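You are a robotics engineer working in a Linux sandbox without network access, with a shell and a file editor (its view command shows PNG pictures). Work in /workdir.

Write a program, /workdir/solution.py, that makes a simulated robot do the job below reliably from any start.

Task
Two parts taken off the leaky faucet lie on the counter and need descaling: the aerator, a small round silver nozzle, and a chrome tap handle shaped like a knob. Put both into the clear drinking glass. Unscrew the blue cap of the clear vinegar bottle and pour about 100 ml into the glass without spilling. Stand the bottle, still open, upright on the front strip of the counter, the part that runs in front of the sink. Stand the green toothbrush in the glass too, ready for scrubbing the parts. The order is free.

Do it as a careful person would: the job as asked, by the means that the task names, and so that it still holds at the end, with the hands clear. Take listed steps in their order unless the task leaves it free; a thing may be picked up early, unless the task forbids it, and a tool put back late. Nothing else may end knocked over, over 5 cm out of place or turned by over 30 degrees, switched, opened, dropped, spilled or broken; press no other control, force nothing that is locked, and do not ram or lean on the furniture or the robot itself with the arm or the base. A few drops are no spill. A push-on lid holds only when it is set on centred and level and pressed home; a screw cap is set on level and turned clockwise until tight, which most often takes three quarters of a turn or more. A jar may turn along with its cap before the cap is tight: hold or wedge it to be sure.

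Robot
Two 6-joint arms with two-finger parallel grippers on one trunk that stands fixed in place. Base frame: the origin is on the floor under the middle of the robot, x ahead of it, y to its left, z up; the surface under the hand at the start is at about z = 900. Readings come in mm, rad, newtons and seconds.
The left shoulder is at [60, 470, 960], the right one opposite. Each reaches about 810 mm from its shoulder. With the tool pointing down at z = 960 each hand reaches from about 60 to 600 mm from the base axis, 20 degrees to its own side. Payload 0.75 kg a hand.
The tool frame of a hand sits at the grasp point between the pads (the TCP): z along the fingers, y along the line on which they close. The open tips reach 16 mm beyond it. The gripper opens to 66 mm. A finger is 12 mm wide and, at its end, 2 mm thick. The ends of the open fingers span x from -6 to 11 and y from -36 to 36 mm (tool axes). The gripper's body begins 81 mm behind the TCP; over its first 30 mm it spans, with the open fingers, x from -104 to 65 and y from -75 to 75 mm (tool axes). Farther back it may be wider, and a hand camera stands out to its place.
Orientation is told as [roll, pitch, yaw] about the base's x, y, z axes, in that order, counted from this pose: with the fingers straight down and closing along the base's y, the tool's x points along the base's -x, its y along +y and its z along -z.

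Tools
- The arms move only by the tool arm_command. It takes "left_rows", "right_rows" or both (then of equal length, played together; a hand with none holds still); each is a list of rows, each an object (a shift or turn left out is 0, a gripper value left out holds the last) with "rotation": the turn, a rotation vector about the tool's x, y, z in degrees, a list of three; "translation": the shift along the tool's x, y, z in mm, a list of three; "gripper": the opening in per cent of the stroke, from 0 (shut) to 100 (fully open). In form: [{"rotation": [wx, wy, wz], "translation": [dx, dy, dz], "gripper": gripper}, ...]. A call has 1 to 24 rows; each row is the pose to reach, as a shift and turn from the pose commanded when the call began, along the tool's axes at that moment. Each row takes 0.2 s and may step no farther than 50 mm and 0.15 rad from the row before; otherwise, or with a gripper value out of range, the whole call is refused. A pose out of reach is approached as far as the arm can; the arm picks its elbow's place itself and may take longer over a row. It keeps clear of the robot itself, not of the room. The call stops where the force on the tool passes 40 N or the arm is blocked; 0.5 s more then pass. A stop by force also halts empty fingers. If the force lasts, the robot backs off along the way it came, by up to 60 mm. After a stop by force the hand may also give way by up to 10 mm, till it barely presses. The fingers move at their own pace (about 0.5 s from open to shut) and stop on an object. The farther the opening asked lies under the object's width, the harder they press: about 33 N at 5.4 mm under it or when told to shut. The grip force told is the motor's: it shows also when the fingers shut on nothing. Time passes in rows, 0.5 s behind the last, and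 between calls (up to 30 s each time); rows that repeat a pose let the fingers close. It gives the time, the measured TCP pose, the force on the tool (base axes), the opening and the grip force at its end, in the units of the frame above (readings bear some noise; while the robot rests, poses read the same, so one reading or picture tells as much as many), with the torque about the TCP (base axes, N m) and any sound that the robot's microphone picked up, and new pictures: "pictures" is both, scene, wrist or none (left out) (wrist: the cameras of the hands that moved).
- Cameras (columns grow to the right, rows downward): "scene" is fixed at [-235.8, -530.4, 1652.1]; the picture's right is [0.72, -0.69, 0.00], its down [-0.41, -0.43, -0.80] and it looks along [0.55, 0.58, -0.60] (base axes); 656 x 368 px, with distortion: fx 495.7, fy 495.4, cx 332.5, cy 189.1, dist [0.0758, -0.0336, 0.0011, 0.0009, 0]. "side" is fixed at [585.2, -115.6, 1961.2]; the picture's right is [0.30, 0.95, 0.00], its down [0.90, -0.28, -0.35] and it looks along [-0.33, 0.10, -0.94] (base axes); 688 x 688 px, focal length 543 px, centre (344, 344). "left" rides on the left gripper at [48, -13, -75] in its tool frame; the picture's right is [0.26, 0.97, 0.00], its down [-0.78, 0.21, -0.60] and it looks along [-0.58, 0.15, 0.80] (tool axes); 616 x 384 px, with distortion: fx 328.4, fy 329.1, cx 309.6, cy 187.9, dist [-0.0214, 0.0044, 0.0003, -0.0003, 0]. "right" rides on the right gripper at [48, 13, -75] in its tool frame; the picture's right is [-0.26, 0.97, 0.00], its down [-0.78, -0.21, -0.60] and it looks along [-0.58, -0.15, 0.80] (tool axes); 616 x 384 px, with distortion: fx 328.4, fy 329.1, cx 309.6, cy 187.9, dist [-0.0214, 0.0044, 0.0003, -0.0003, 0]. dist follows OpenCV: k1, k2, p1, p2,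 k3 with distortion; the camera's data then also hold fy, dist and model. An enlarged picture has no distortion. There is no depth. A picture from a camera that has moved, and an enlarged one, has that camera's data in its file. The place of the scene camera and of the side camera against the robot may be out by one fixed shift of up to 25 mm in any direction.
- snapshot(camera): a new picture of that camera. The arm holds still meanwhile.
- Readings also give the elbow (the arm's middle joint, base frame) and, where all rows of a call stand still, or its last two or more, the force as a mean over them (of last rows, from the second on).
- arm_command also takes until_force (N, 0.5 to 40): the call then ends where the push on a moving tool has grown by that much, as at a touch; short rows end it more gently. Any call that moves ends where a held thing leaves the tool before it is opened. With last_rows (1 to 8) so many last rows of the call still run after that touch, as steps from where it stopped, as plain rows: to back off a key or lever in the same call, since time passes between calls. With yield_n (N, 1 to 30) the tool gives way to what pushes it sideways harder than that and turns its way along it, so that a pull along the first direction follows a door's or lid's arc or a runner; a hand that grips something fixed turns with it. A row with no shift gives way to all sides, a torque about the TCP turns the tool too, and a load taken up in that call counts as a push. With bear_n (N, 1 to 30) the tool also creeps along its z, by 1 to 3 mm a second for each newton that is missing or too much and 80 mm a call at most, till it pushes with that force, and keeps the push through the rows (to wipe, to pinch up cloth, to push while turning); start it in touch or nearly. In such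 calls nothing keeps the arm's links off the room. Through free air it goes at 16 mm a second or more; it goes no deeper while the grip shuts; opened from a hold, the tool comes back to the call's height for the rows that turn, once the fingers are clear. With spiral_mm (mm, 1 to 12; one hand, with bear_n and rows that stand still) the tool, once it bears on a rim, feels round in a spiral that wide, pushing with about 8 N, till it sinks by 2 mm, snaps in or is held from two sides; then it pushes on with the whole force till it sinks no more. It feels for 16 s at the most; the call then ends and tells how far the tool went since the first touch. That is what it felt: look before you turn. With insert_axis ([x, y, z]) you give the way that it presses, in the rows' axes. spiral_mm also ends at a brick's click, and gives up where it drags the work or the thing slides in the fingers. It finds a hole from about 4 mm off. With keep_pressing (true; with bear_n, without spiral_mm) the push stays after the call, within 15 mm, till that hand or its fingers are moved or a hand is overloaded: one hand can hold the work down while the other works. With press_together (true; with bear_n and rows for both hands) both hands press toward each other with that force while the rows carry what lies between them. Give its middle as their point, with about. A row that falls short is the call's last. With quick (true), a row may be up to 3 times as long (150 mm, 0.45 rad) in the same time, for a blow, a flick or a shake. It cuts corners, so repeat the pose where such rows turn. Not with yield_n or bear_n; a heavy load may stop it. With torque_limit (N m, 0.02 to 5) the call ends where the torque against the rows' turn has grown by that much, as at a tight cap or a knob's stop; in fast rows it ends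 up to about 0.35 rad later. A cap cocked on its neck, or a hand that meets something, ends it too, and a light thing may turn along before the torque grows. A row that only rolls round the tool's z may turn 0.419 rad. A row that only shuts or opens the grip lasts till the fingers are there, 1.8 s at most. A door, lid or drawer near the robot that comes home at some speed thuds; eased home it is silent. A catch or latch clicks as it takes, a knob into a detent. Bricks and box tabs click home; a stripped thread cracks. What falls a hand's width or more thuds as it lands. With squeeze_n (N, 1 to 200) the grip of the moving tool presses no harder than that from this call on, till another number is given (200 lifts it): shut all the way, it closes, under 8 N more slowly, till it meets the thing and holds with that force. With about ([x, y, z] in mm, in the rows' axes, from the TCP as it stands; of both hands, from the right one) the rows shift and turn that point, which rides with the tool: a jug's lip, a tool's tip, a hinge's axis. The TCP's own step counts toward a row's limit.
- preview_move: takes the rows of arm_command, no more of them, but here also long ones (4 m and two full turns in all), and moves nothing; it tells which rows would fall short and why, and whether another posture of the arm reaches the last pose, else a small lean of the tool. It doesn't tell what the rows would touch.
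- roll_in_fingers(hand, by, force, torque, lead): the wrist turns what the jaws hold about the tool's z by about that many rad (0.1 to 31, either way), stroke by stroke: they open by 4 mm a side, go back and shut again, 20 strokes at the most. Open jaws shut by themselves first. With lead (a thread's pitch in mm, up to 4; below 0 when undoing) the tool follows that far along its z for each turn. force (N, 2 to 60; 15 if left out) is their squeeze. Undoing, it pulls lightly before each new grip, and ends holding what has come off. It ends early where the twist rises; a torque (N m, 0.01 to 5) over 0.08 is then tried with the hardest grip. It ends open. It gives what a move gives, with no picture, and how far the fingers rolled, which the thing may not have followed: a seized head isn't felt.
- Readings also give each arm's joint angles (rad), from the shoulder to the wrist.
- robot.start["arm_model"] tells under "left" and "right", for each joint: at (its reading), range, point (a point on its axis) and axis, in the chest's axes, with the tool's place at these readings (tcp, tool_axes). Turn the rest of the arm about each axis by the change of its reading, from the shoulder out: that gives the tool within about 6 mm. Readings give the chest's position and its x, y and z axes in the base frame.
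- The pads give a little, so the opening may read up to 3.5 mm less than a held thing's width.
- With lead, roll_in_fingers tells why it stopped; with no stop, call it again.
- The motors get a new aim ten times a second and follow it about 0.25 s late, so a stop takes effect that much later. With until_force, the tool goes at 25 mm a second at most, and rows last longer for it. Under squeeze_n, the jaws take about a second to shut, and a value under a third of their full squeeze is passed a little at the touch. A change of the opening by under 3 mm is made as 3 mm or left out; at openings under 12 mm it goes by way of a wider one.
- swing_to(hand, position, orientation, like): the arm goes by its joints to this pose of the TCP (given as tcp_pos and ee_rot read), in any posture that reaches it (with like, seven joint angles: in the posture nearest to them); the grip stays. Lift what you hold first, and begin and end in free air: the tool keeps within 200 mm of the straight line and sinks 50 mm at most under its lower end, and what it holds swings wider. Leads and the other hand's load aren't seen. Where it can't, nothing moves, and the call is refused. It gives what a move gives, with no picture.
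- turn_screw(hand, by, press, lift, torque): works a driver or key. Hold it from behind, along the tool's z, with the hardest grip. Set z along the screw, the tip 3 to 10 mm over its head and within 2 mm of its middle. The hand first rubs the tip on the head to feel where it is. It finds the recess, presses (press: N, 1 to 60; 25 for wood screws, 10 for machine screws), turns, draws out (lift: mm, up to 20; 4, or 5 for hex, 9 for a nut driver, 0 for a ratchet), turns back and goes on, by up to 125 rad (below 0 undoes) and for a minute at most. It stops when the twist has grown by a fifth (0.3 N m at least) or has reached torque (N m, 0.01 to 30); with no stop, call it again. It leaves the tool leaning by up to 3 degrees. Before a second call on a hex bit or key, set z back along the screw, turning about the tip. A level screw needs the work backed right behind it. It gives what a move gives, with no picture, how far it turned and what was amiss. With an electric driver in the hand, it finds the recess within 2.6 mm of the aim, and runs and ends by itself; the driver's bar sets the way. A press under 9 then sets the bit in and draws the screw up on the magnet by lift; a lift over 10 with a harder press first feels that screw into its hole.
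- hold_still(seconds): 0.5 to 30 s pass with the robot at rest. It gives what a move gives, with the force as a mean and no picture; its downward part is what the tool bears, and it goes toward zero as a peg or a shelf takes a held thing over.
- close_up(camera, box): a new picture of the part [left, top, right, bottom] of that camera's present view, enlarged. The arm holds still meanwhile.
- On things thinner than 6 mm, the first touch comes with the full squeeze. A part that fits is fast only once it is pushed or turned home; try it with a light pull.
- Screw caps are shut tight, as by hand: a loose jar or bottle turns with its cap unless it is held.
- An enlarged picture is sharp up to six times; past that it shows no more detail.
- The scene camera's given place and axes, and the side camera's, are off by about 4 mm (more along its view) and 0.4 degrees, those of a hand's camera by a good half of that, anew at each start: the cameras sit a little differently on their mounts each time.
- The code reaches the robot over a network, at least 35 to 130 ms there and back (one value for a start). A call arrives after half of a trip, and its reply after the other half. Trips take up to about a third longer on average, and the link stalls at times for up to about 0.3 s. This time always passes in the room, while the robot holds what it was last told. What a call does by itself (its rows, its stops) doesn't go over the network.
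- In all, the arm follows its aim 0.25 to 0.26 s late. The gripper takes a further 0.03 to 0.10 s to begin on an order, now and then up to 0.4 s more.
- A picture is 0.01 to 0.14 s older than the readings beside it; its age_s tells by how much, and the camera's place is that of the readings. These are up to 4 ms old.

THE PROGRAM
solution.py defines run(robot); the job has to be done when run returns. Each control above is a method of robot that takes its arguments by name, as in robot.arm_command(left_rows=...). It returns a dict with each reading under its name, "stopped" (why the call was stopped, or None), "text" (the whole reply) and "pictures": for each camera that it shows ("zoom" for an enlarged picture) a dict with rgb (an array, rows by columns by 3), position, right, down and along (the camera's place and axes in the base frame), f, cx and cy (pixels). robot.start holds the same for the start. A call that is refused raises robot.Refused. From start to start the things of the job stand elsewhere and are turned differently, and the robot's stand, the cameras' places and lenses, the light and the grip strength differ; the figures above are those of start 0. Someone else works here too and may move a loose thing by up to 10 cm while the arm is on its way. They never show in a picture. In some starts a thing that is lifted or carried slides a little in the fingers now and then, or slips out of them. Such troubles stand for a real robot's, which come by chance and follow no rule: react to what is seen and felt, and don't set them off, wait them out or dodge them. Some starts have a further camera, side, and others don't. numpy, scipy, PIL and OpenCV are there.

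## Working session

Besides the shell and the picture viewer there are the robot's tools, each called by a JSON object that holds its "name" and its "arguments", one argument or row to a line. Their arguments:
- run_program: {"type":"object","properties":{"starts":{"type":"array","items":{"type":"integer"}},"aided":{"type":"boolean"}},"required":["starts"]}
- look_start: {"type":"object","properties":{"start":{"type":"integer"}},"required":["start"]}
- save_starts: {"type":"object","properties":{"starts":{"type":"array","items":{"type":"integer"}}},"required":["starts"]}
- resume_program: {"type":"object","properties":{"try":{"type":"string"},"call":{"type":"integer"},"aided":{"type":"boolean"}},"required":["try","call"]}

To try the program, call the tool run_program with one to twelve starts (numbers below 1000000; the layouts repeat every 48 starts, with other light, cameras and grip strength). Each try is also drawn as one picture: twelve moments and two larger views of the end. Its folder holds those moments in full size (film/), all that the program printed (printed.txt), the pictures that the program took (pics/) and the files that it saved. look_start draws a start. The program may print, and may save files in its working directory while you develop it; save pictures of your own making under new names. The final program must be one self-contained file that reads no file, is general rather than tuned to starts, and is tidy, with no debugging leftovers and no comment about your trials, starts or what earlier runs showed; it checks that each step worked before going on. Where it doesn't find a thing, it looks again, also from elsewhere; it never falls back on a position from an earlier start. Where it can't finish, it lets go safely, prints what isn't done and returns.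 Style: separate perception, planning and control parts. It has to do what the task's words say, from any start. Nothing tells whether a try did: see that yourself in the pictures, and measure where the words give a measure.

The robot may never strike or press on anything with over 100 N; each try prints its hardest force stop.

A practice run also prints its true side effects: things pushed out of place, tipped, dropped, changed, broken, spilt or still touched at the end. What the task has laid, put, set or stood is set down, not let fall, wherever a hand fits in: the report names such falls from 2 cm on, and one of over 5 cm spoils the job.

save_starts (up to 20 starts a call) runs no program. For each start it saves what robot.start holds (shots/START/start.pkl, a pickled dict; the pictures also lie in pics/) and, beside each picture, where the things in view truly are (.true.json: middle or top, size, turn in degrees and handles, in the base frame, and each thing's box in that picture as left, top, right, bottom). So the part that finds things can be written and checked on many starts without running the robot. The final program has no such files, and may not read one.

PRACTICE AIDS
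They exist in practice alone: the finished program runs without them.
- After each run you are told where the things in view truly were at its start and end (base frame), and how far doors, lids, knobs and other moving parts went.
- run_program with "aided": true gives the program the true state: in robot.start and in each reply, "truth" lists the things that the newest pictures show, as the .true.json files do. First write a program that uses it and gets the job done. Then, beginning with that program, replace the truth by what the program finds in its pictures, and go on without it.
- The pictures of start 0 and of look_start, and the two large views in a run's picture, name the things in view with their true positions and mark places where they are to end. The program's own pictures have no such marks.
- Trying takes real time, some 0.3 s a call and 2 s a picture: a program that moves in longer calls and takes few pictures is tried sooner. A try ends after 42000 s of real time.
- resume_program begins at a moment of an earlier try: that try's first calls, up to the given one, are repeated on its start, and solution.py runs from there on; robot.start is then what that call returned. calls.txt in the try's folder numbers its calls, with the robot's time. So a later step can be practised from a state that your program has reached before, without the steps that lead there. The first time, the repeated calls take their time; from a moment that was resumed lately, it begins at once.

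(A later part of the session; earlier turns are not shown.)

```bash
cd /workdir && wc -l src/* && cat src/a_head.py src/b_view.py
```

```text
  239 src/a_head.py
  132 src/b_view.py
  462 src/c_find.py
  462 src/d_plan.py
  196 src/e_arm.py
  515 src/f_job.py
 2006 total
"""Descaling job: vinegar, two faucet parts and a toothbrush go into a drinking glass.

The program has four parts. Perception finds the things in the hand cameras' pictures and
calibrates the arms on them. Planning picks hands, grasps and paths that keep clear of what
stands on the counter. Control moves the soft arms. The job strings these together and checks
each step. Lengths are in mm, angles in rad, poses are 4 x 4 matrices in the base frame.
"""
import copy
import itertools
import warnings
from collections import namedtuple
from contextlib import suppress
from functools import cached_property, lru_cache, partial

import cv2
import numpy as np
from scipy import ndimage
from scipy.optimize import least_squares
from scipy.spatial import cKDTree
from scipy.spatial.distance import cdist
from scipy.spatial.transform import Rotation

deg = np.radians

COUNTER = 900.0
OPEN = 66.0
PAD = np.array([3.0, 0.0, 12.0])    # the point between the fingertips, in the tool's frame

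# Solids of revolution are given as (height, radius) rows.
GLASS = np.array([(0, 31.0), (110, 36.0)])
GLASS_WALL = 2.7
GLASS_FLOOR = COUNTER + 15.5
RIM = COUNTER + 110
BOTTLE = np.array([(0, 32.5), (135, 32.5), (145, 31), (157, 25.7), (167, 21.5), (177, 17.5), (187, 14.3),
                   (199, 14.3), (200, 16), (221, 16)])
CAP = np.array([(0, 16.0), (15, 16.0), (16, 15.0)])
AERATOR = np.array([(0, 12.5), (10, 12.5)])
KNOB = np.array([(0, 19.0), (40, 16.0), (48, 15.0)])
FIN = 29.0              # the knob's pointer, from its axis
BRUSH = (-58.0, 132.0)  # the toothbrush's tail and head, from the middle of its green grip
TAIL = np.array([(BRUSH[0], 0, 4.0)])
CAP_MIDDLE = 213.0      # heights on the bottle
COLLAR = 200.3
NECK = 190.0
MOUTH = 218.0
CAP_TOP = 221.0
NECK_RADIUS = 12.5
DOSE = 100.0            # ml


class Setback(Exception):
    """A step cannot go on as planned."""


class NoPath(Setback):
    """An arm cannot get to where it was to go; it has not moved."""


class NoRoom(Setback):
    """The planner sees no way to do something."""


class DeadEnd(Setback):
    """Beginning the step anew would not help."""


# ======================================================================================
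# Geometry and kinematics
# ======================================================================================

UP = np.array([0.0, 0.0, 1.0])


def norm(v):
    return np.linalg.norm(v, axis=-1)


def unit(v):
    return np.asarray(v, float) / norm(v)[..., None]


def wrap(angle):
    return (angle + np.pi) % (2 * np.pi) - np.pi


def heading(angle):
    """Level unit vector(s) at that azimuth."""
    return np.stack([np.cos(angle), np.sin(angle), np.zeros_like(angle)], -1)


def azimuth(v):
    return np.arctan2(v[..., 1], v[..., 0])


def spin(axis, angle):
    """Pose(s) turned about the x, y or z axis (0, 1, 2)."""
    angle = np.asarray(angle, float)
    pose = np.zeros(angle.shape + (4, 4)) + np.eye(4)
    i, j = (axis + 1) % 3, (axis + 2) % 3
    pose[..., i, i] = pose[..., j, j] = np.cos(angle)
    pose[..., j, i] = np.sin(angle)
    pose[..., i, j] = -np.sin(angle)
    return pose


def shift(v):
    v = np.asarray(v, float)
    pose = np.zeros(v.shape[:-1] + (4, 4)) + np.eye(4)
    pose[..., :3, 3] = v
    return pose


def turn(rotvec):
    pose = np.eye(4)
    pose[:3, :3] = Rotation.from_rotvec(rotvec).as_matrix()
    return pose


def rotvec(pose):
    return Rotation.from_matrix(pose[..., :3, :3]).as_rotvec()


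def place(pose):
    return pose[..., :3, 3]


def carry(pose, points):
    """The points (n x 3) of a body at the given pose(s)."""
    return points @ np.swapaxes(pose[..., :3, :3], -1, -2) + pose[..., None, :3, 3]


def attitude(toward, lean, roll=0.0):
    """A tool that leans from straight down toward an azimuth and is then rolled about its z."""
    return spin(2, toward) @ spin(1, np.pi - np.asarray(lean)) @ spin(2, roll)


def between(start, end, step, angle_step=0.08):
    """Poses on the straight line from start (left out) to end."""
    move, rotation = place(end) - place(start), rotvec(inv(start) @ end)
    count = int(max(norm(move) / step, norm(rotation) / angle_step)) + 1
    return np.array([shift(move * t) @ start @ turn(rotation * t) for t in np.arange(1, count + 1) / count])


def grid(*values):
    """All combinations of the values, as one flat array each."""
    return [a.ravel() for a in np.meshgrid(*values, indexing="ij")]


def lathe(profile, count=16):
    """Points on a solid of revolution that stands on the origin."""
    height, angle = grid(np.union1d(profile[:, 0], np.arange(*profile[[0, -1], 0], 12)), np.arange(count) * 2 * np.pi / count)
    return heading(angle) * np.interp(height, *profile.T)[:, None] + UP * height[:, None]


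def inv(pose):
    back = shift(-(place(pose)[..., None, :] @ pose[..., :3, :3])[..., 0, :])
    back[..., :3, :3] = np.swapaxes(pose[..., :3, :3], -1, -2)
    return back


def standing(point, toward=0.0):
    """The pose(s) of a thing that stands on the counter under the point."""
    return shift(point * [1, 1, 0] + UP * COUNTER) @ spin(2, toward)


# A thing's origin is on the counter, under its axis; its x points along the pointer or to the brush's head.
SHAPES = {
    "bottle": lathe(BOTTLE),
    "glass": lathe(GLASS, 20),
    "cap": lathe(CAP, 8),
    "aerator": lathe(AERATOR, 8),
    "knob": np.vstack([lathe(KNOB, 12), [(22, 0, 40), (FIN, 0, 42), (FIN, 0, 47)]]),
    "toothbrush": np.stack(grid(np.linspace(*BRUSH, 20), [-6.0, 6.0], [1.0, 14.0]), -1),
}
JOINTS = [0, 1, 3, 4, 5, 6]     # the third entry of the robot's joint lists does not move


class Chain:
    """Closed-form kinematics of one arm.

    `error` holds what the six joint readings fall short by, then the turn and the shift by which
    the arm's foot sits off its given place.
    """

    def __init__(self, model, chest):
        points, at = np.array(model["point"])[JOINTS] + chest, np.array(model["at"])[JOINTS]
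        self.limits = np.array(model["range"])[JOINTS]
        self.shoulder = points[1]
        upper = points[2] - points[1]
        self.upper = norm(upper)
        self.fore = norm(points[4] - points[2])
        self.hand = norm(model["tcp"] + chest - points[4])
        axes = np.array(model["axis"])[JOINTS]
        self.signs = np.ones(6)
        self.signs[[0, 3, 5]] = np.sign([axes[0] @ UP, axes[3] @ (points[4] - points[2]), axes[5] @ model["tool_axes"][2]])
        self.crank = np.arctan2(upper @ heading(self.signs[0] * at[0]), upper[2]) - at[1]
        self.error = np.zeros(12)

    def foot(self, error):
        return shift(self.shoulder + error[9:12]) @ turn(error[6:9])

    def frames(self, q, error=None):
        """Poses of shoulder, elbow, wrist and tool at the joint readings q."""
        error = self.error if error is None else error
        a = np.moveaxis((q + error[:6]) * self.signs, -1, 0)
        shoulder = self.foot(error) @ spin(2, a[0]) @ spin(1, a[1] + self.crank)
        elbow = shoulder @ shift(UP * self.upper) @ spin(1, a[2] - self.crank)
        wrist = elbow @ shift(UP * self.fore) @ spin(2, a[3])
        return shoulder, elbow, wrist, wrist @ spin(1, a[4]) @ spin(2, a[5]) @ shift(UP * self.hand)

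    def tool(self, q, error=None):
        return self.frames(q, error)[3]

    def as_read(self, q):
        return self.tool(q, np.zeros(12))

    def solve(self, pose):
        """Joint readings for the pose(s), elbow up and forearm unflipped; NaN where out of reach."""
        pose = inv(self.foot(self.error)) @ pose
        wrist = place(pose) - self.hand * pose[..., :3, 2]
        span, toward = norm(wrist), azimuth(wrist)
        with np.errstate(invalid="ignore"):
            bend = np.arccos((span ** 2 - self.upper ** 2 - self.fore ** 2) / (2 * self.upper * self.fore))
        upper = np.arccos(wrist[..., 2] / span) - np.arctan2(self.fore * np.sin(bend), self.upper + self.fore * np.cos(bend))
        rest = spin(1, -upper - bend) @ spin(2, -toward) @ pose
        along, across = rest[..., 0, 2], rest[..., 1, 2]
        twist = np.arctan2(along * across, along ** 2 + 1e-4)
        pitch = np.arctan2(along * np.cos(twist) + across * np.sin(twist), rest[..., 2, 2])
        rest = spin(1, -pitch) @ spin(2, -twist) @ rest
        roll = np.arctan2(rest[..., 1, 0], rest[..., 0, 0])
        angles = np.stack([toward, upper - self.crank, bend + self.crank, twist, pitch, roll], -1)
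        q = wrap(angles * self.signs - self.error[:6])
        inside = ((q > self.limits[:, 0] + 0.06) & (q < self.limits[:, 1] - 0.06)).all(-1)
        return np.where((inside & (span < self.upper + self.fore - 11))[..., None], q, np.nan)

    def toward(self, point):
        """Azimuth of the arm's plane through the point(s)."""
        foot = self.foot(self.error)
        return azimuth(heading(azimuth((point - place(foot)) @ foot[:3, :3])) @ foot[:3, :3].T)


# ======================================================================================
# Perception
# ======================================================================================

def disc(radius):
    return cv2.getStructuringElement(cv2.MORPH_ELLIPSE, (2 * int(radius) + 1,) * 2)


def blur(image, sigma):
    return cv2.GaussianBlur(image, (0, 0), sigma)


class Camera:
    """A hand camera; `skew` is the turn and shift by which it sits off its given mount."""

    def __init__(self, chain, picture, q):
        self.chain = chain
        self.skew = np.zeros(6)
        self.white = np.full(3, 180.0)      # the counter's colour as this camera sees it
        self.lens = Lens(self, picture, q)

    def pose(self, q, mount=None, errors=None):
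        errors = np.r_[self.chain.error, self.skew] if errors is None else errors
        mount = self.lens.mount if mount is None else mount
        return self.chain.tool(q, errors[:12]) @ shift(errors[15:]) @ turn(errors[12:15]) @ mount


class Lens:
    """How a picture maps points in the camera's axes to pixels, and where it sits on the tool."""

    def __init__(self, camera, picture, q):
        given = shift(picture["position"])
        given[:3, :3] = np.c_[picture["right"], picture["down"], picture["along"]]
        self.mount = inv(camera.chain.as_read(q)) @ given
        self.focal = np.array([picture["f"], picture.get("fy", picture["f"])])
        self.centre = np.array([picture["cx"], picture["cy"]])
        self.dist = np.array(picture.get("dist", np.zeros(5)), float)
        self.size = np.array(picture["rgb"].shape[1::-1])

    def pixels(self, points):
        depth = np.maximum(points[..., 2], 0.3 * norm(points))
        x, y = points[..., 0] / depth, points[..., 1] / depth
        k1, k2, p1, p2, k3 = self.dist
        r = x * x + y * y
        bulge = 1 + r * (k1 + r * (k2 + r * k3))
        bent = [x * bulge + 2 * p1 * x * y + p2 * (r + 2 * x * x), y * bulge + p1 * (r + 2 * y * y) + 2 * p2 * x * y]
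        return np.stack(bent, -1) * self.focal + self.centre

    def rays(self, pixels):
        flat = ((pixels - self.centre) / self.focal).reshape(-1, 1, 2)
        flat = cv2.undistortPoints(flat, np.eye(3), self.dist).reshape(np.shape(pixels))
        return np.concatenate([flat, np.ones_like(flat[..., :1])], -1)


class View:
    """A picture with the pose that the present calibration gives it."""

    def __init__(self, camera, picture, q):
        self.camera, self.q, self.rgb = camera, q, picture["rgb"]
        self.lens = Lens(camera, picture, q)

    def pose(self, errors=None):
        return self.camera.pose(self.q, self.lens.mount, errors)

    @property
    def eye(self):
        return place(self.pose())

    def project(self, points, errors=None):
        pose = self.pose(errors)
        return self.lens.pixels((points - place(pose)) @ pose[:3, :3])

    def rays(self, pixels):
        return self.lens.rays(pixels) @ self.pose()[:3, :3].T

    def on_level(self, pixels, z):
        rays = self.rays(pixels)
        return self.eye + rays * ((z - self.eye[2]) / rays[..., 2:])

    def scale(self, point):
        """Pixels per mm at that point."""
        pose = self.pose()
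        return self.lens.focal[0] / max((point - place(pose)) @ pose[:3, 2], 30)

    def sample(self, image, points):
        """The image's values at an array (rows x columns x 3) of points; 0 outside the picture."""
        return cv2.remap(image, self.project(points).astype(np.float32), None, cv2.INTER_LINEAR)

    @cached_property
    def tone(self):
        """The colours relative to the counter's."""
        return (self.rgb / self.camera.white).astype(np.float32)

    @cached_property
    def grey(self):
        return self.tone.mean(2)

    def tint(self, channel):
        """How far one colour channel stands out over the other two."""
        tone = blur(self.tone, 0.6)
        return (tone[..., channel] - np.delete(tone, channel, 2).max(2)) / (tone[..., channel] + 0.1)

    @cached_property
    def clear(self):
        """1 where the picture shows the counter or things on it, 0 on the robot, the floor and the walls."""
        dark = (self.grey < 0.5) & (self.tint(2) < 0.25) & (self.tint(1) < 0.15)
        dark = np.pad(cv2.morphologyEx(dark.astype(np.uint8), cv2.MORPH_OPEN, disc(3)), 1, constant_values=1)
        labels = cv2.connectedComponents(dark)[1]
        return 1 - cv2.dilate((labels == labels[0, 0]).astype(np.uint8), disc(2))[1:-1, 1:-1].astype(np.float32)

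    @cached_property
    def odd(self):
        """How far each pixel's colour is off that of the plain counter around it, as a share."""
        small = cv2.resize(self.tone, None, fx=0.25, fy=0.25, interpolation=cv2.INTER_AREA)
        clear = cv2.resize(self.clear, small.shape[1::-1], interpolation=cv2.INTER_AREA) > 0.99
        ray = self.rays(self.lens.size / 2)
        sigma = 7 * self.lens.focal[0] * max(-ray[2], 0.4) / (self.eye[2] - COUNTER)
        plain = np.ones_like(small)
        for limit in (0.35, 0.15, 0.08):
            weight = (clear & (abs(small / plain - 1).max(2) < limit)).astype(np.float32)[..., None]
            plain = (blur(small * weight, sigma) + 0.01 * plain) / (blur(weight, sigma)[..., None] + 0.01)
        return abs(blur(self.tone, 0.6) / cv2.resize(plain, self.grey.shape[::-1]) - 1).max(2)

    def past(self, outlines):
        """`clear`, less what lies behind the bodies with these outline points."""
        clear = self.clear.copy()
        for points in outlines:
            if ((points - self.eye) @ self.pose()[:3, 2]).min() > 20:
                cv2.fillConvexPoly(clear, cv2.convexHull(self.project(points).astype(np.int32)), 0)
        return clear
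```

```bash
cd /workdir && cat src/c_find.py
```

```text
class Sheet:
    """A level grid of points, onto which pictures are laid to see things at their true size."""

    def __init__(self, low, high, z, step):
        self.low, self.step = np.array([*low[:2], z], float), step
        x, y = np.meshgrid(np.arange(low[0], high[0], step), np.arange(low[1], high[1], step), indexing="ij")
        self.points = np.dstack([x, y, np.full_like(x, z)])

    @classmethod
    def around(cls, middle, half, z, step):
        return cls(middle[:2] - half, middle[:2] + half + step / 2, z, step)

    def point(self, index):
        return self.low + self.step * np.array([*index, 0])

    def mean(self, image, inner, outer):
        """The image's mean over a ring around each point."""
        span = np.arange(-int(outer / self.step) - 1, int(outer / self.step) + 2) * self.step
        radius = np.hypot(*np.meshgrid(span, span))
        ring = np.clip(np.minimum(outer - radius, radius - inner if inner else outer) / self.step + 0.5, 0, 1)
        return cv2.filter2D(image, -1, ring / ring.sum(), borderType=cv2.BORDER_CONSTANT)

    def peaks(self, score, least, spacing=25, most=4):
        """(point, score) of the highest local maxima."""
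        top = np.argwhere((score > least) & (score == ndimage.maximum_filter(score, 2 * int(spacing / self.step) + 1)))
        found = []
        for i, j in sorted(top, key=lambda index: -score[tuple(index)])[:most]:
            patch = np.pad(score, 1, mode="edge")[i:i + 3, j:j + 3]
            offset = [(v[2] - v[0]) / max(4 * v[1] - 2 * v[0] - 2 * v[2], 1e-9) for v in (patch[:, 1], patch[1])]
            found.append((self.point(np.add([i, j], offset)), float(score[i, j])))
        return found


Sighting = namedtuple("Sighting", "view pixel score")
ZONE = np.array([(200.0, -560.0), (770.0, 640.0)])      # the part of the counter that the arms can work on
THINGS = ("bottle", "glass", "toothbrush", "aerator", "knob")
LEVEL = {"bottle": COUNTER + CAP_MIDDLE, "open bottle": COUNTER + COLLAR, "glass": RIM, "toothbrush": COUNTER + 7,
         "aerator": COUNTER + 5, "knob": COUNTER + 46}
RINGS = {"glass": (RIM, 32.5, 36.5), "knob": (COUNTER + 47, 8, 17), "aerator": (COUNTER + 10, 9, 13.5)}     # level and radii


def inside(point, zone):
    return ((point[..., :2] > zone[0]) & (point[..., :2] < zone[1])).all(-1)


def patches(view, mask, z):
    """Each whole, unhidden patch of the mask: its middle pixel, its area and its outline laid on level z."""
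    count, labels, stats, middles = cv2.connectedComponentsWithStats(ndimage.binary_fill_holes(mask).astype(np.uint8))
    blocked = set(labels[cv2.erode(view.clear, disc(1)) < 0.5])
    for label in range(1, count):
        if stats[label, 4] < 20 or view.rays(middles[label])[2] > -0.3:
            continue
        pixels = np.argwhere(labels == label)[:, ::-1].astype(float)
        if (pixels < 1).any() or (pixels > view.lens.size - 2).any():
            continue
        points = view.on_level(pixels, z)
        drop = (view.eye[2] - z) / view.lens.focal[0]
        areas = drop ** 2 / abs(view.rays(pixels)[:, 2]) ** 3
        yield points, areas, label in blocked


def spread(points, areas):
    """Middle, length, width and long axis of the rectangle that has the points' second moments."""
    middle = np.average(points, 0, areas)
    variances, axes = np.linalg.eigh(np.cov(points[:, :2].T, aweights=areas))
    width, length = np.sqrt(12 * np.maximum(variances, 0))
    return middle, length, width, np.array([*axes[:, 1], 0])


def find_blue(level, radius, height, view, zone):
    """The places where a blue cylinder of that size stands out at that level."""
    for points, areas, blocked in patches(view, view.tint(2) > 0.2, level):
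        middle, length, width, _ = spread(points, areas)
        slant = norm((view.eye - middle)[:2]) / (view.eye - middle)[2]
        share = areas.sum() / (np.pi * radius ** 2 + 2 * radius * height * slant)
        if inside(middle, zone) and 0.75 < share < 1.25 and 23 < width < 34 and slant < 2 and not blocked:
            yield middle, 1.0


def green_grips(view, zone, whole=True):
    """Middle and direction of each patch that looks like the toothbrush's green grip."""
    for points, areas, blocked in patches(view, view.tint(1) > 0.13, LEVEL["toothbrush"]):
        middle, length, width, axis = spread(points, areas)
        if inside(middle, zone) and 57 < length < 80 and 8 < width < 26 and not (whole and blocked):
            yield middle, axis


def find_grips(view, zone):
    return [(middle, 1.0) for middle, _ in green_grips(view, zone)]


def find_rims(view, zone):
    sheet = Sheet(zone[0] - 40, zone[1] + 40, RIM, 1.25)
    clear = view.sample(view.clear, sheet.points)
    grey = view.sample(view.grey, sheet.points)
    closed = cv2.morphologyEx(grey, cv2.MORPH_CLOSE, disc(3))
    line = np.clip((closed - grey) / (closed + 0.05), 0, 0.3) * clear
    score = np.max([sheet.mean(line, radius - 1.2, radius + 1.2) for radius in (33.6, 34.6, 35.6)], 0)
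    return sheet.peaks((score - sheet.mean(line, 38, 44)) / 0.2, 0.35)


FINDERS = {"bottle": partial(find_blue, LEVEL["bottle"], 16, 20.5), "open bottle": partial(find_blue, LEVEL["open bottle"], 15, 4),
           "glass": find_rims, "toothbrush": find_grips}


def fuse(views, sheet, outlines):
    """How odd each point of the sheet looks on average, and the weight of the views that show it."""
    total, weights = np.zeros((2, *sheet.points.shape[:2]), np.float32)
    for view in views:
        steep = unit(view.eye - sheet.points)[..., 2].astype(np.float32)
        weight = view.sample(view.past(outlines), sheet.points) * np.clip(steep, 0, 1) ** 2
        total += weight * view.sample(np.clip(view.odd - 0.06, 0, 0.3) / 0.3, sheet.points)
        weights += weight
    return total / (weights + 0.1), weights


def find_parts(views, kind, zone, outlines, step=1.5):
    """(point, score) of the places that look like the aerator or the knob's top."""
    inner, gap, outer = {"aerator": (12.5, 16, 26), "knob": (15, 23, 36)}[kind]
    sheet = Sheet(zone[0] - outer, zone[1] + outer, LEVEL[kind], step)
    odd, weights = fuse(views, sheet, outlines)
    shown = np.minimum(weights / 0.3, 1)
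    around = sheet.mean(odd * shown, gap, outer) / np.maximum(sheet.mean(shown, gap, outer), 0.3)
    score = blur(sheet.mean(odd, 0, inner) - 1.3 * around, 1.5 / step)
    return [(point, value) for point, value in sheet.peaks(score, 0.1, most=8) if inside(point, zone)]


def fin_direction(views, top, outlines):
    """The azimuth in which the knob's pointer stands out from its top."""
    angles, radii = np.meshgrid(np.arange(72) * deg(5), np.arange(19.0, 28), indexing="ij")
    points = top + heading(angles) * radii[..., None]
    total, weights = np.zeros((2, 72))
    for view in views:
        tone = view.sample(blur(view.tone, max(0.5, view.scale(top))), points)
        ridge = abs(2 * tone - np.roll(tone, 4, 0) - np.roll(tone, -4, 0)).max(2)
        shown = ndimage.minimum_filter1d(view.sample(view.past(outlines), points).min(1), 11, mode="wrap")
        weight = shown * unit(view.eye - top)[2] ** 4
        total += weight * np.minimum(ridge, 0.6).mean(1)
        weights += weight
    return deg(5) * ndimage.gaussian_filter1d(total / (weights + 0.3), 1.5, mode="wrap").argmax()


def brush_direction(seen, grip, outlines):
    """The azimuth from the toothbrush's green grip to its head."""
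    axes = [axis for s in seen for _, axis in green_grips(s.view, grip[:2] + [[-8], [8]])]
    angle = np.angle(np.exp(2j * azimuth(np.array(axes))).sum()) / 2
    reach, across = np.meshgrid(np.arange(66.0, 130, 2), np.arange(-24.0, 25, 2), indexing="ij")
    strength = []
    for toward in (angle, angle + np.pi):
        points = grip + heading(toward) * reach[..., None] + heading(toward + np.pi / 2) * across[..., None]
        odd = sum(s.view.sample(np.minimum(s.view.odd, 0.3) * s.view.past(outlines), points) for s in seen)
        strength.append(odd[abs(across) < 9].mean() - odd[abs(across) > 15].mean())
    return angle + np.pi * (strength[1] > strength[0])


def find_edge(views):
    """The x of the counter's front edge."""
    sheet = Sheet((150, -450), (560, 450), COUNTER, 3.0)
    bright = sum(view.sample((view.grey > 0.6) * view.clear, sheet.points) for view in views)
    rise = np.diff(np.median(bright, 1))
    return sheet.points[ndimage.gaussian_filter1d(rise, 1).argmax(), 0, 0] - 1.5


def find_sink(views, edge):
    """The y of the middle of the sink's basin, which is darker than its rim."""
    sheet = Sheet((edge + 345, -700), (edge + 460, 700), COUNTER, 4.0)
    greys = np.ma.array([view.sample(view.grey, sheet.points) for view in views],
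                        mask=[view.sample(view.clear, sheet.points) < 0.99 for view in views])
    across = np.ma.median(greys, (0, 1)).filled(1)
    apart = abs(np.arange(-75, 76) * sheet.step)
    score = np.correlate(np.minimum(across, 1), (apart > 260) * 1.0 - (apart > 210) * (apart < 252), "valid")
    return sheet.points[0, 75 + score.argmax(), 1]


def find_clutter(views, edge, outlines):
    """Points (n x 3) of whatever else stands on the counter: no view sees plain counter through them."""
    found, solid = [], True
    masks = [(view, view.past(outlines), cv2.erode((view.odd < 0.13).astype(np.float32), disc(1))) for view in views]
    for z in COUNTER + np.arange(5, 90, 10):
        sheet = Sheet((edge + 10, ZONE[0, 1]), ZONE[1] + 60, z, 8.0)
        shown = sum(view.sample(clear, sheet.points) for view, clear, _ in masks)
        free = sum(view.sample(clear * plain, sheet.points) for view, clear, plain in masks)
        solid = (shown > 2.5) & (free < np.maximum(0.9, 0.1 * shown)) & solid
        found.append(sheet.points[solid & (ndimage.uniform_filter(solid * 9.0, 3) > 3.5)])
        solid = ndimage.binary_dilation(solid)
    return np.vstack(found)


def find_ring(view, kind, pose, reach):
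    """The middle of the concentric edges on the thing's top, within reach of its pose; None if there are none."""
    z, inner, outer = RINGS[kind]
    guess = place(pose) + UP * (z - COUNTER)
    sheet = Sheet.around(guess, reach + outer + 2, guess[2], outer / 40)
    grey = view.sample(blur(view.grey, max(0.5, 0.6 * view.scale(guess) * sheet.step)), sheet.points)
    along, across = np.gradient(blur(grey, 0.7))
    slope = (along + 1j * across) * cv2.erode(view.sample(np.ones_like(view.grey), sheet.points), disc(3))
    edges = slope ** 2 / (abs(slope) ** 2 + 0.02 ** 2)
    offsets = np.add.outer(np.arange(-40, 41), 1j * np.arange(-40, 41)) * sheet.step
    ring = np.exp(2j * np.angle(offsets)) * (abs(offsets) >= inner) * (abs(offsets) <= outer)
    ring /= abs(ring).sum()
    score = blur(sum(cv2.filter2D(part(edges).copy(), -1, part(ring).copy()) for part in (np.real, np.imag)), 2)
    return next((point for point, _ in sheet.peaks(score * (norm(sheet.points - guess) < reach), 0.2)), None)


def fit_blue(view, points):
    """The shift that lays the outline of a convex blue body (given as points) on the picture's, and the share that fits."""
    blue = blur(np.clip(view.tint(2), 0, 0.35), 1.0)
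    middle = points.mean(0)
    pixel, expected = view.scale(middle), view.project(middle)
    half = int(26 * pixel)
    hull = cv2.convexHull(view.project(points).astype(np.float32))[:, 0]
    body = cv2.fillConvexPoly(np.zeros((2 * half + 1,) * 2, np.float32), np.int32(hull - expected + half + 0.5), 1)
    match = cv2.filter2D(blue, -1, blur(body, 0.5 * pixel) - blur(body, 2 * pixel), borderType=cv2.BORDER_CONSTANT)
    pixels = np.dstack(np.meshgrid(*map(np.arange, view.lens.size))).reshape(-1, 2).astype(float)
    ray = unit(view.rays(pixels[np.argmax(match.ravel() * (norm(pixels - expected) < 38 * pixel))]))
    axes = np.linalg.svd(ray[None])[2]      # along the ray, and across it
    start = view.eye + ray * norm(middle - view.eye) - middle
    offset = np.zeros(3)
    for reach in (4.0, 2.0, 1.2):
        hull = cv2.convexHull(view.project(points + start + offset @ axes).astype(np.float32))[:, 0]
        hull = np.vstack([hull, hull[:1]])
        run = np.r_[0, np.cumsum(norm(np.diff(hull, axis=0)))]
        line = np.stack([np.interp(np.arange(90) * run[-1] / 90, run, column) for column in hull.T], -1)
        normals = unit(np.roll(line, -1, 0) - np.roll(line, 1, 0))[:, ::-1] * [1, -1]
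        normals *= np.sign(((line - line.mean(0)) * normals).sum())
        probes = line[:, None] + normals[:, None] * np.linspace(-1, 1, 41)[:, None] * max(reach * pixel, 4)
        profiles = cv2.remap(blue, probes.astype(np.float32), None, cv2.INTER_LINEAR, borderMode=cv2.BORDER_REPLICATE)
        steepest = ndimage.gaussian_filter1d(profiles, 1.5, axis=1, order=1).argmin(1)
        good = (np.ptp(profiles, axis=1) > 0.12) & (steepest % 40 > 0)
        extents = (probes[np.arange(90), steepest] * normals).sum(1)[good]

        def misses(x):
            return np.r_[((view.project(points + start + x @ axes) @ normals[good].T).max(0) - extents) / pixel, x / 30]

        fit = least_squares(misses, offset, bounds=([-25, -8, -8], [25, 8, 8]), loss="cauchy", f_scale=reach / 4, max_nfev=12)
        offset = fit.x
    return start + offset @ axes, (abs(fit.fun[:-3]) < 0.6).sum() / 90


def fit_brush(view, tool, held):
    """The toothbrush's pose in the tool's frame, as it has slid and swivelled between the pads, and how well that fits."""
    brush = tool @ held
    across = unit(np.cross(brush[:3, 0], place(brush) - view.eye)) @ brush[:3, :3]
    along, aside = grid(np.arange(-46.0, 47, 4), [-10, -3, 0, 3, 10])
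    within, middle = abs(along) < 36, abs(aside) < 5
    weights = sum(share * part / part.sum() for share, part in ((1, within & middle), (-0.5, within & ~middle), (-0.5, ~within & middle)))
    points = np.c_[along, 0 * along, 0 * along + TAIL[0, 2]] + aside[:, None] * across
    green = blur(np.clip(view.tint(1) / 0.2, 0, 1), 1.2 * view.scale(place(brush)))
    slide, swivel, offset = grid(np.arange(-30, 31, 1.5), deg(np.arange(-60, 61, 1.0)), np.arange(-9, 10, 1.5))
    helds = shift(PAD) @ spin(1, swivel) @ shift(-PAD) @ held @ shift(np.outer(slide, [1, 0, 0]) + np.outer(offset, across))
    scores = np.concatenate([view.sample(green, carry(tool @ batch, points)) @ weights for batch in np.array_split(helds, 16)])
    index = np.argmax(scores - abs(slide) / 600 - abs(swivel) / 6 - abs(offset) / 200)
    return helds[index], scores[index]


def area_in(view, mask, glass, height):
    """The area (square mm) of the mask that is seen in the glass, up to that height."""
    points = carry(glass, SHAPES["glass"][SHAPES["glass"][:, 2] <= height])
    region = cv2.fillConvexPoly(np.zeros(mask.shape, np.uint8), cv2.convexHull(view.project(points).astype(np.int32)), 1)
    return (mask * region).sum() / view.scale(points.mean(0)) ** 2


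def changes(view, before):
    """Where the picture differs from an earlier one of the same view."""
    change = blur(np.log((view.grey + 0.05) / (before.grey + 0.05)), 1.5)
    return abs(change - np.median(change)) > 0.15


def liquid_in(view, glass):
    """The ml in the glass, and how distinct the edge of the surface is: it is darker and bluer than the counter."""
    levels = np.arange(GLASS_FLOOR - 2, RIM - 25, 0.5)
    radii = np.interp(levels - COUNTER, *GLASS.T) - GLASS_WALL
    tone = np.log(blur(view.tone, max(0.5, 0.4 * view.scale(place(glass)))) + 0.05)
    tinge = tone[..., 2] - tone[..., 0] - 0.3 * tone.mean(2)
    steps = []
    for side in (1, -1):
        around = side * heading(azimuth(place(glass) - view.eye) + deg(np.arange(-56, 57, 4)))
        wall = view.sample(tinge, place(glass) + UP * (levels - COUNTER)[:, None, None] + around * radii[:, None, None])
        steps.append(np.median(-side * ndimage.gaussian_filter1d(wall, 3.5, axis=0, order=1, mode="nearest"), 1) * 9)
    both = np.sqrt(np.prod(ndimage.gaussian_filter1d(np.maximum(steps, 0), 3, axis=1), 0))
    volumes = np.cumsum(np.pi * radii ** 2 * 0.5 * (levels > GLASS_FLOOR)) / 1000
    return volumes[both.argmax()], both.max()


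def sightings(views, kind, zone=ZONE):
    return [Sighting(view, view.project(point), score) for view in views for point, score in FINDERS[kind](view, zone)]


def agree(seen, z, tolerance):
    """The place on level z that most views agree on, with their sightings."""
    if not seen:
        return None, []
    points = np.array([s.view.on_level(s.pixel, z) for s in seen])
    best = (0, None, [])
    for middle in points:
        for _ in range(2):
            apart = norm(points - middle)
            nearest = {id(seen[i].view): i for i in np.argsort(-apart) if apart[i] < tolerance}
            members = list(nearest.values())
            middle = np.median(points[members], 0)
        support = sum(seen[i].score for i in members)
        if support > best[0]:
            best = (support, middle, [seen[i] for i in members])
    return best[1:]


def fingertips(views):
    """Pixels of the open fingers' outer corners, from pictures with differing backgrounds."""
    bright = blur(np.percentile([view.grey for view in views], 85, axis=0).astype(np.float32), 0.5)
    lens, found = views[0].lens, []
    guesses = lens.pixels(carry(inv(lens.mount), TIPS))
    for guess, other in zip(guesses, guesses[::-1]):
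        x, y = np.meshgrid(*(np.arange(-22, 22, 0.2) + guess[:, None]))
        patch = cv2.remap(bright, x.astype(np.float32), y.astype(np.float32), cv2.INTER_LINEAR)
        finger = patch < np.percentile(patch, [10, 90]).mean()
        labels = ndimage.label(finger)[0]
        finger = labels == np.bincount(labels[finger]).argmax()
        corner = np.c_[x[finger], y[finger]]
        toward = unit(other - guess)
        found.append(corner[np.argmax(corner @ (toward + np.array([toward[1], -toward[0]]) * np.sign(toward[0]) * 1.3))])
    return np.array(found)


TIPS = np.array([(8.25, 33.1, 16.0), (8.25, -33.1, 16.0)])
ERROR_SPREAD = np.r_[deg([0.35, 0.55, 0.35, 2.2, 1.6, 2.4, 0.4, 0.6, 0.6]), 4, 3, 3, deg([0.2, 0.2, 0.2]), 2, 2, 2]
ERROR_FREE = deg([(-15, 10, 85, 0, 85, 0), (15, 10, 85, 0, 85, 0), (0, 40, 55, 0, 85, 0), (0, 10, 55, 0, 115, 0)])


def calibrate(cameras, tips, marks):
    """Fit the arms' and cameras' errors so that all sightings of each mark (point, sightings, noise) meet.

    The errors are taken to be small where the hand points down in front of its shoulder (ERROR_FREE).
    """
    tables = []
    for camera in cameras:
        own = [(index, s, noise) for index, (_, seen, noise) in enumerate(marks) for s in seen if s.view.camera is camera]
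        tables.append([np.array(column) for column in zip(*[
            (index, s.view.q, s.view.lens.mount, s.view.lens.rays(s.pixel)[:2], noise) for index, s, noise in own])])
    start = np.array([point for point, _, _ in marks])
    count = len(ERROR_SPREAD) * len(cameras)

    def unpack(x):
        return x[:count].reshape(len(cameras), -1) * ERROR_SPREAD, start + np.pad(x[count:].reshape(-1, 2), ((0, 0), (0, 1)))

    def residuals(x, softness):
        errors, points = unpack(x)
        misses, priors = [], [x[:count]]
        for camera, error, table, tip in zip(cameras, errors, tables, tips):
            priors.append(place(camera.chain.tool(ERROR_FREE, error) - camera.chain.as_read(ERROR_FREE)).ravel() / 3.5)
            mount = shift(error[15:]) @ turn(error[12:15]) @ camera.lens.mount
            misses.append((camera.lens.pixels(carry(inv(mount), TIPS)) - tip) / 1.5)
            if table:
                index, q, mounts, flat, noise = table
                local = carry(inv(camera.pose(q, mounts, error)), points[index, None])[:, 0]
                misses.append((local[:, :2] / local[:, 2:] - flat) * camera.lens.focal / noise[:, None])
        misses = np.vstack(misses)
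        size = norm(misses)[:, None] / softness + 1e-9
        return np.r_[(misses * np.sqrt(np.log1p(size ** 2)) / size).ravel(), np.concatenate(priors)]

    x = np.r_[np.ravel([np.r_[camera.chain.error, camera.skew] / ERROR_SPREAD for camera in cameras]), np.zeros(2 * len(marks))]
    for softness in (20.0, 6.0, 2.0):
        x = least_squares(residuals, x, args=(softness,), max_nfev=12, ftol=1e-3).x
    errors, points = unpack(x)
    for camera, error in zip(cameras, errors):
        camera.chain.error, camera.skew = error[:12], error[12:]
    return points


BLUE_CAP = lathe(np.array([(200.5, 16.0), (220, 16.0), (CAP_TOP, 15.0)]), 48)
BLUE_LID = BLUE_CAP[BLUE_CAP[:, 2] >= 220]     # seen from above, the cap's side may be too dark to show its colour
BLUE_COLLAR = lathe(np.array([(COLLAR - 1, 14.8), (COLLAR, 15.3), (COLLAR + 1, 14.8)]), 48)


def near(point, reach):
    return point[:2] + [[-reach], [reach]]


class Scene:
    """What is known of the counter and of the things that stand on it."""

    def __init__(self):
        self.things = {}
        self.clutter = np.empty((0, 3))
        self.edge = self.sink = None
        self.capped = True

    def points(self, but=()):
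        return [carry(pose, SHAPES[kind]) for kind, pose in self.things.items() if kind not in but]

    def outlines(self, but=()):
        return [(points[:, None] + 6 * heading(np.arange(4) * np.pi / 2)).reshape(-1, 3) for points in self.points(but)]

    def looks(self, kind):
        return "open bottle" if kind == "bottle" and not self.capped else kind

    def landmark(self, kind):
        """The point of the thing that a close look is aimed at."""
        return place(self.things[kind]) * [1, 1, 0] + UP * LEVEL[self.looks(kind)]

    def learn(self, cameras, views):
        """Calibrate the arms on a survey's pictures, and map the counter."""
        tips = []
        for camera in cameras:
            own = [view for view in views if view.camera is camera]
            colours = np.concatenate([view.rgb[::4, ::4].reshape(-1, 3) for view in own])
            camera.white = np.median(colours[colours.sum(1) >= np.percentile(colours.sum(1), 75)], 0)
            tips.append(fingertips(own))
        seen = {kind: sightings(views, kind) for kind in THINGS if kind in FINDERS}
        for tolerance in (45, 8):
            marks = [(*agree(seen[kind], LEVEL[kind], tolerance), 0.3) for kind in seen]
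            marks = [mark for mark in marks if len(mark[1]) > 2]
            if len(marks) < 2:
                raise Setback("too few things are in view")
            calibrate(cameras, tips, marks)
        self.edge = find_edge(views)
        self.sink = find_sink(views, self.edge)
        for kind in THINGS:
            self.find(kind, views)
        clutter = find_clutter(views, self.edge, self.outlines())
        self.clutter = clutter[cKDTree(np.vstack(self.points())[:, :2]).query(clutter[:, :2])[0] > 25]

    def find(self, kind, views, zone=ZONE):
        """Look for the thing in these pictures; tells whether it was found."""
        others, toward = self.outlines(but=[kind]), 0.0
        if kind in FINDERS:
            looks = self.looks(kind)
            point, seen = agree(sightings(views, looks, zone), LEVEL[looks], 10)
            if len(seen) < 2:
                return False
            if kind == "toothbrush":
                toward = brush_direction(seen, point, others)
        else:
            strip = np.clip(zone, (self.edge + 5, self.sink - 420), (self.edge + 320, self.sink + 420))
            point, score = max(find_parts(views, kind, strip, others), key=lambda peak: peak[1], default=(None, 0))
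            if score < 0.25:
                return False
            if kind == "knob":
                toward = fin_direction(views, point, others)
        self.things[kind] = standing(point, toward)
        return True

    def refine(self, kind, view):
        """Correct the thing's place by a close picture of it; tells whether it is still about there."""
        pose = self.things[kind]
        if kind == "bottle":
            moved, share = fit_blue(view, carry(pose, BLUE_CAP if self.capped else BLUE_COLLAR))
            found, pose = share > 0.4 and abs(moved[2]) < 15, standing(place(pose) + moved)
        elif kind == "toothbrush":
            grips = list(green_grips(view, near(place(pose), 25), whole=False))
            found = bool(grips) and abs(grips[0][1] @ pose[:3, 0]) > 0.97
            if found:
                pose = standing(grips[0][0], azimuth(grips[0][1] * (grips[0][1] @ pose[:3, 0])))
        else:
            point = find_ring(view, kind, pose, 22)
            found = point is not None
            if found:
                pose = standing(point, azimuth(pose[:3, 0]))
        if found:
            self.things[kind] = pose
        return found
```

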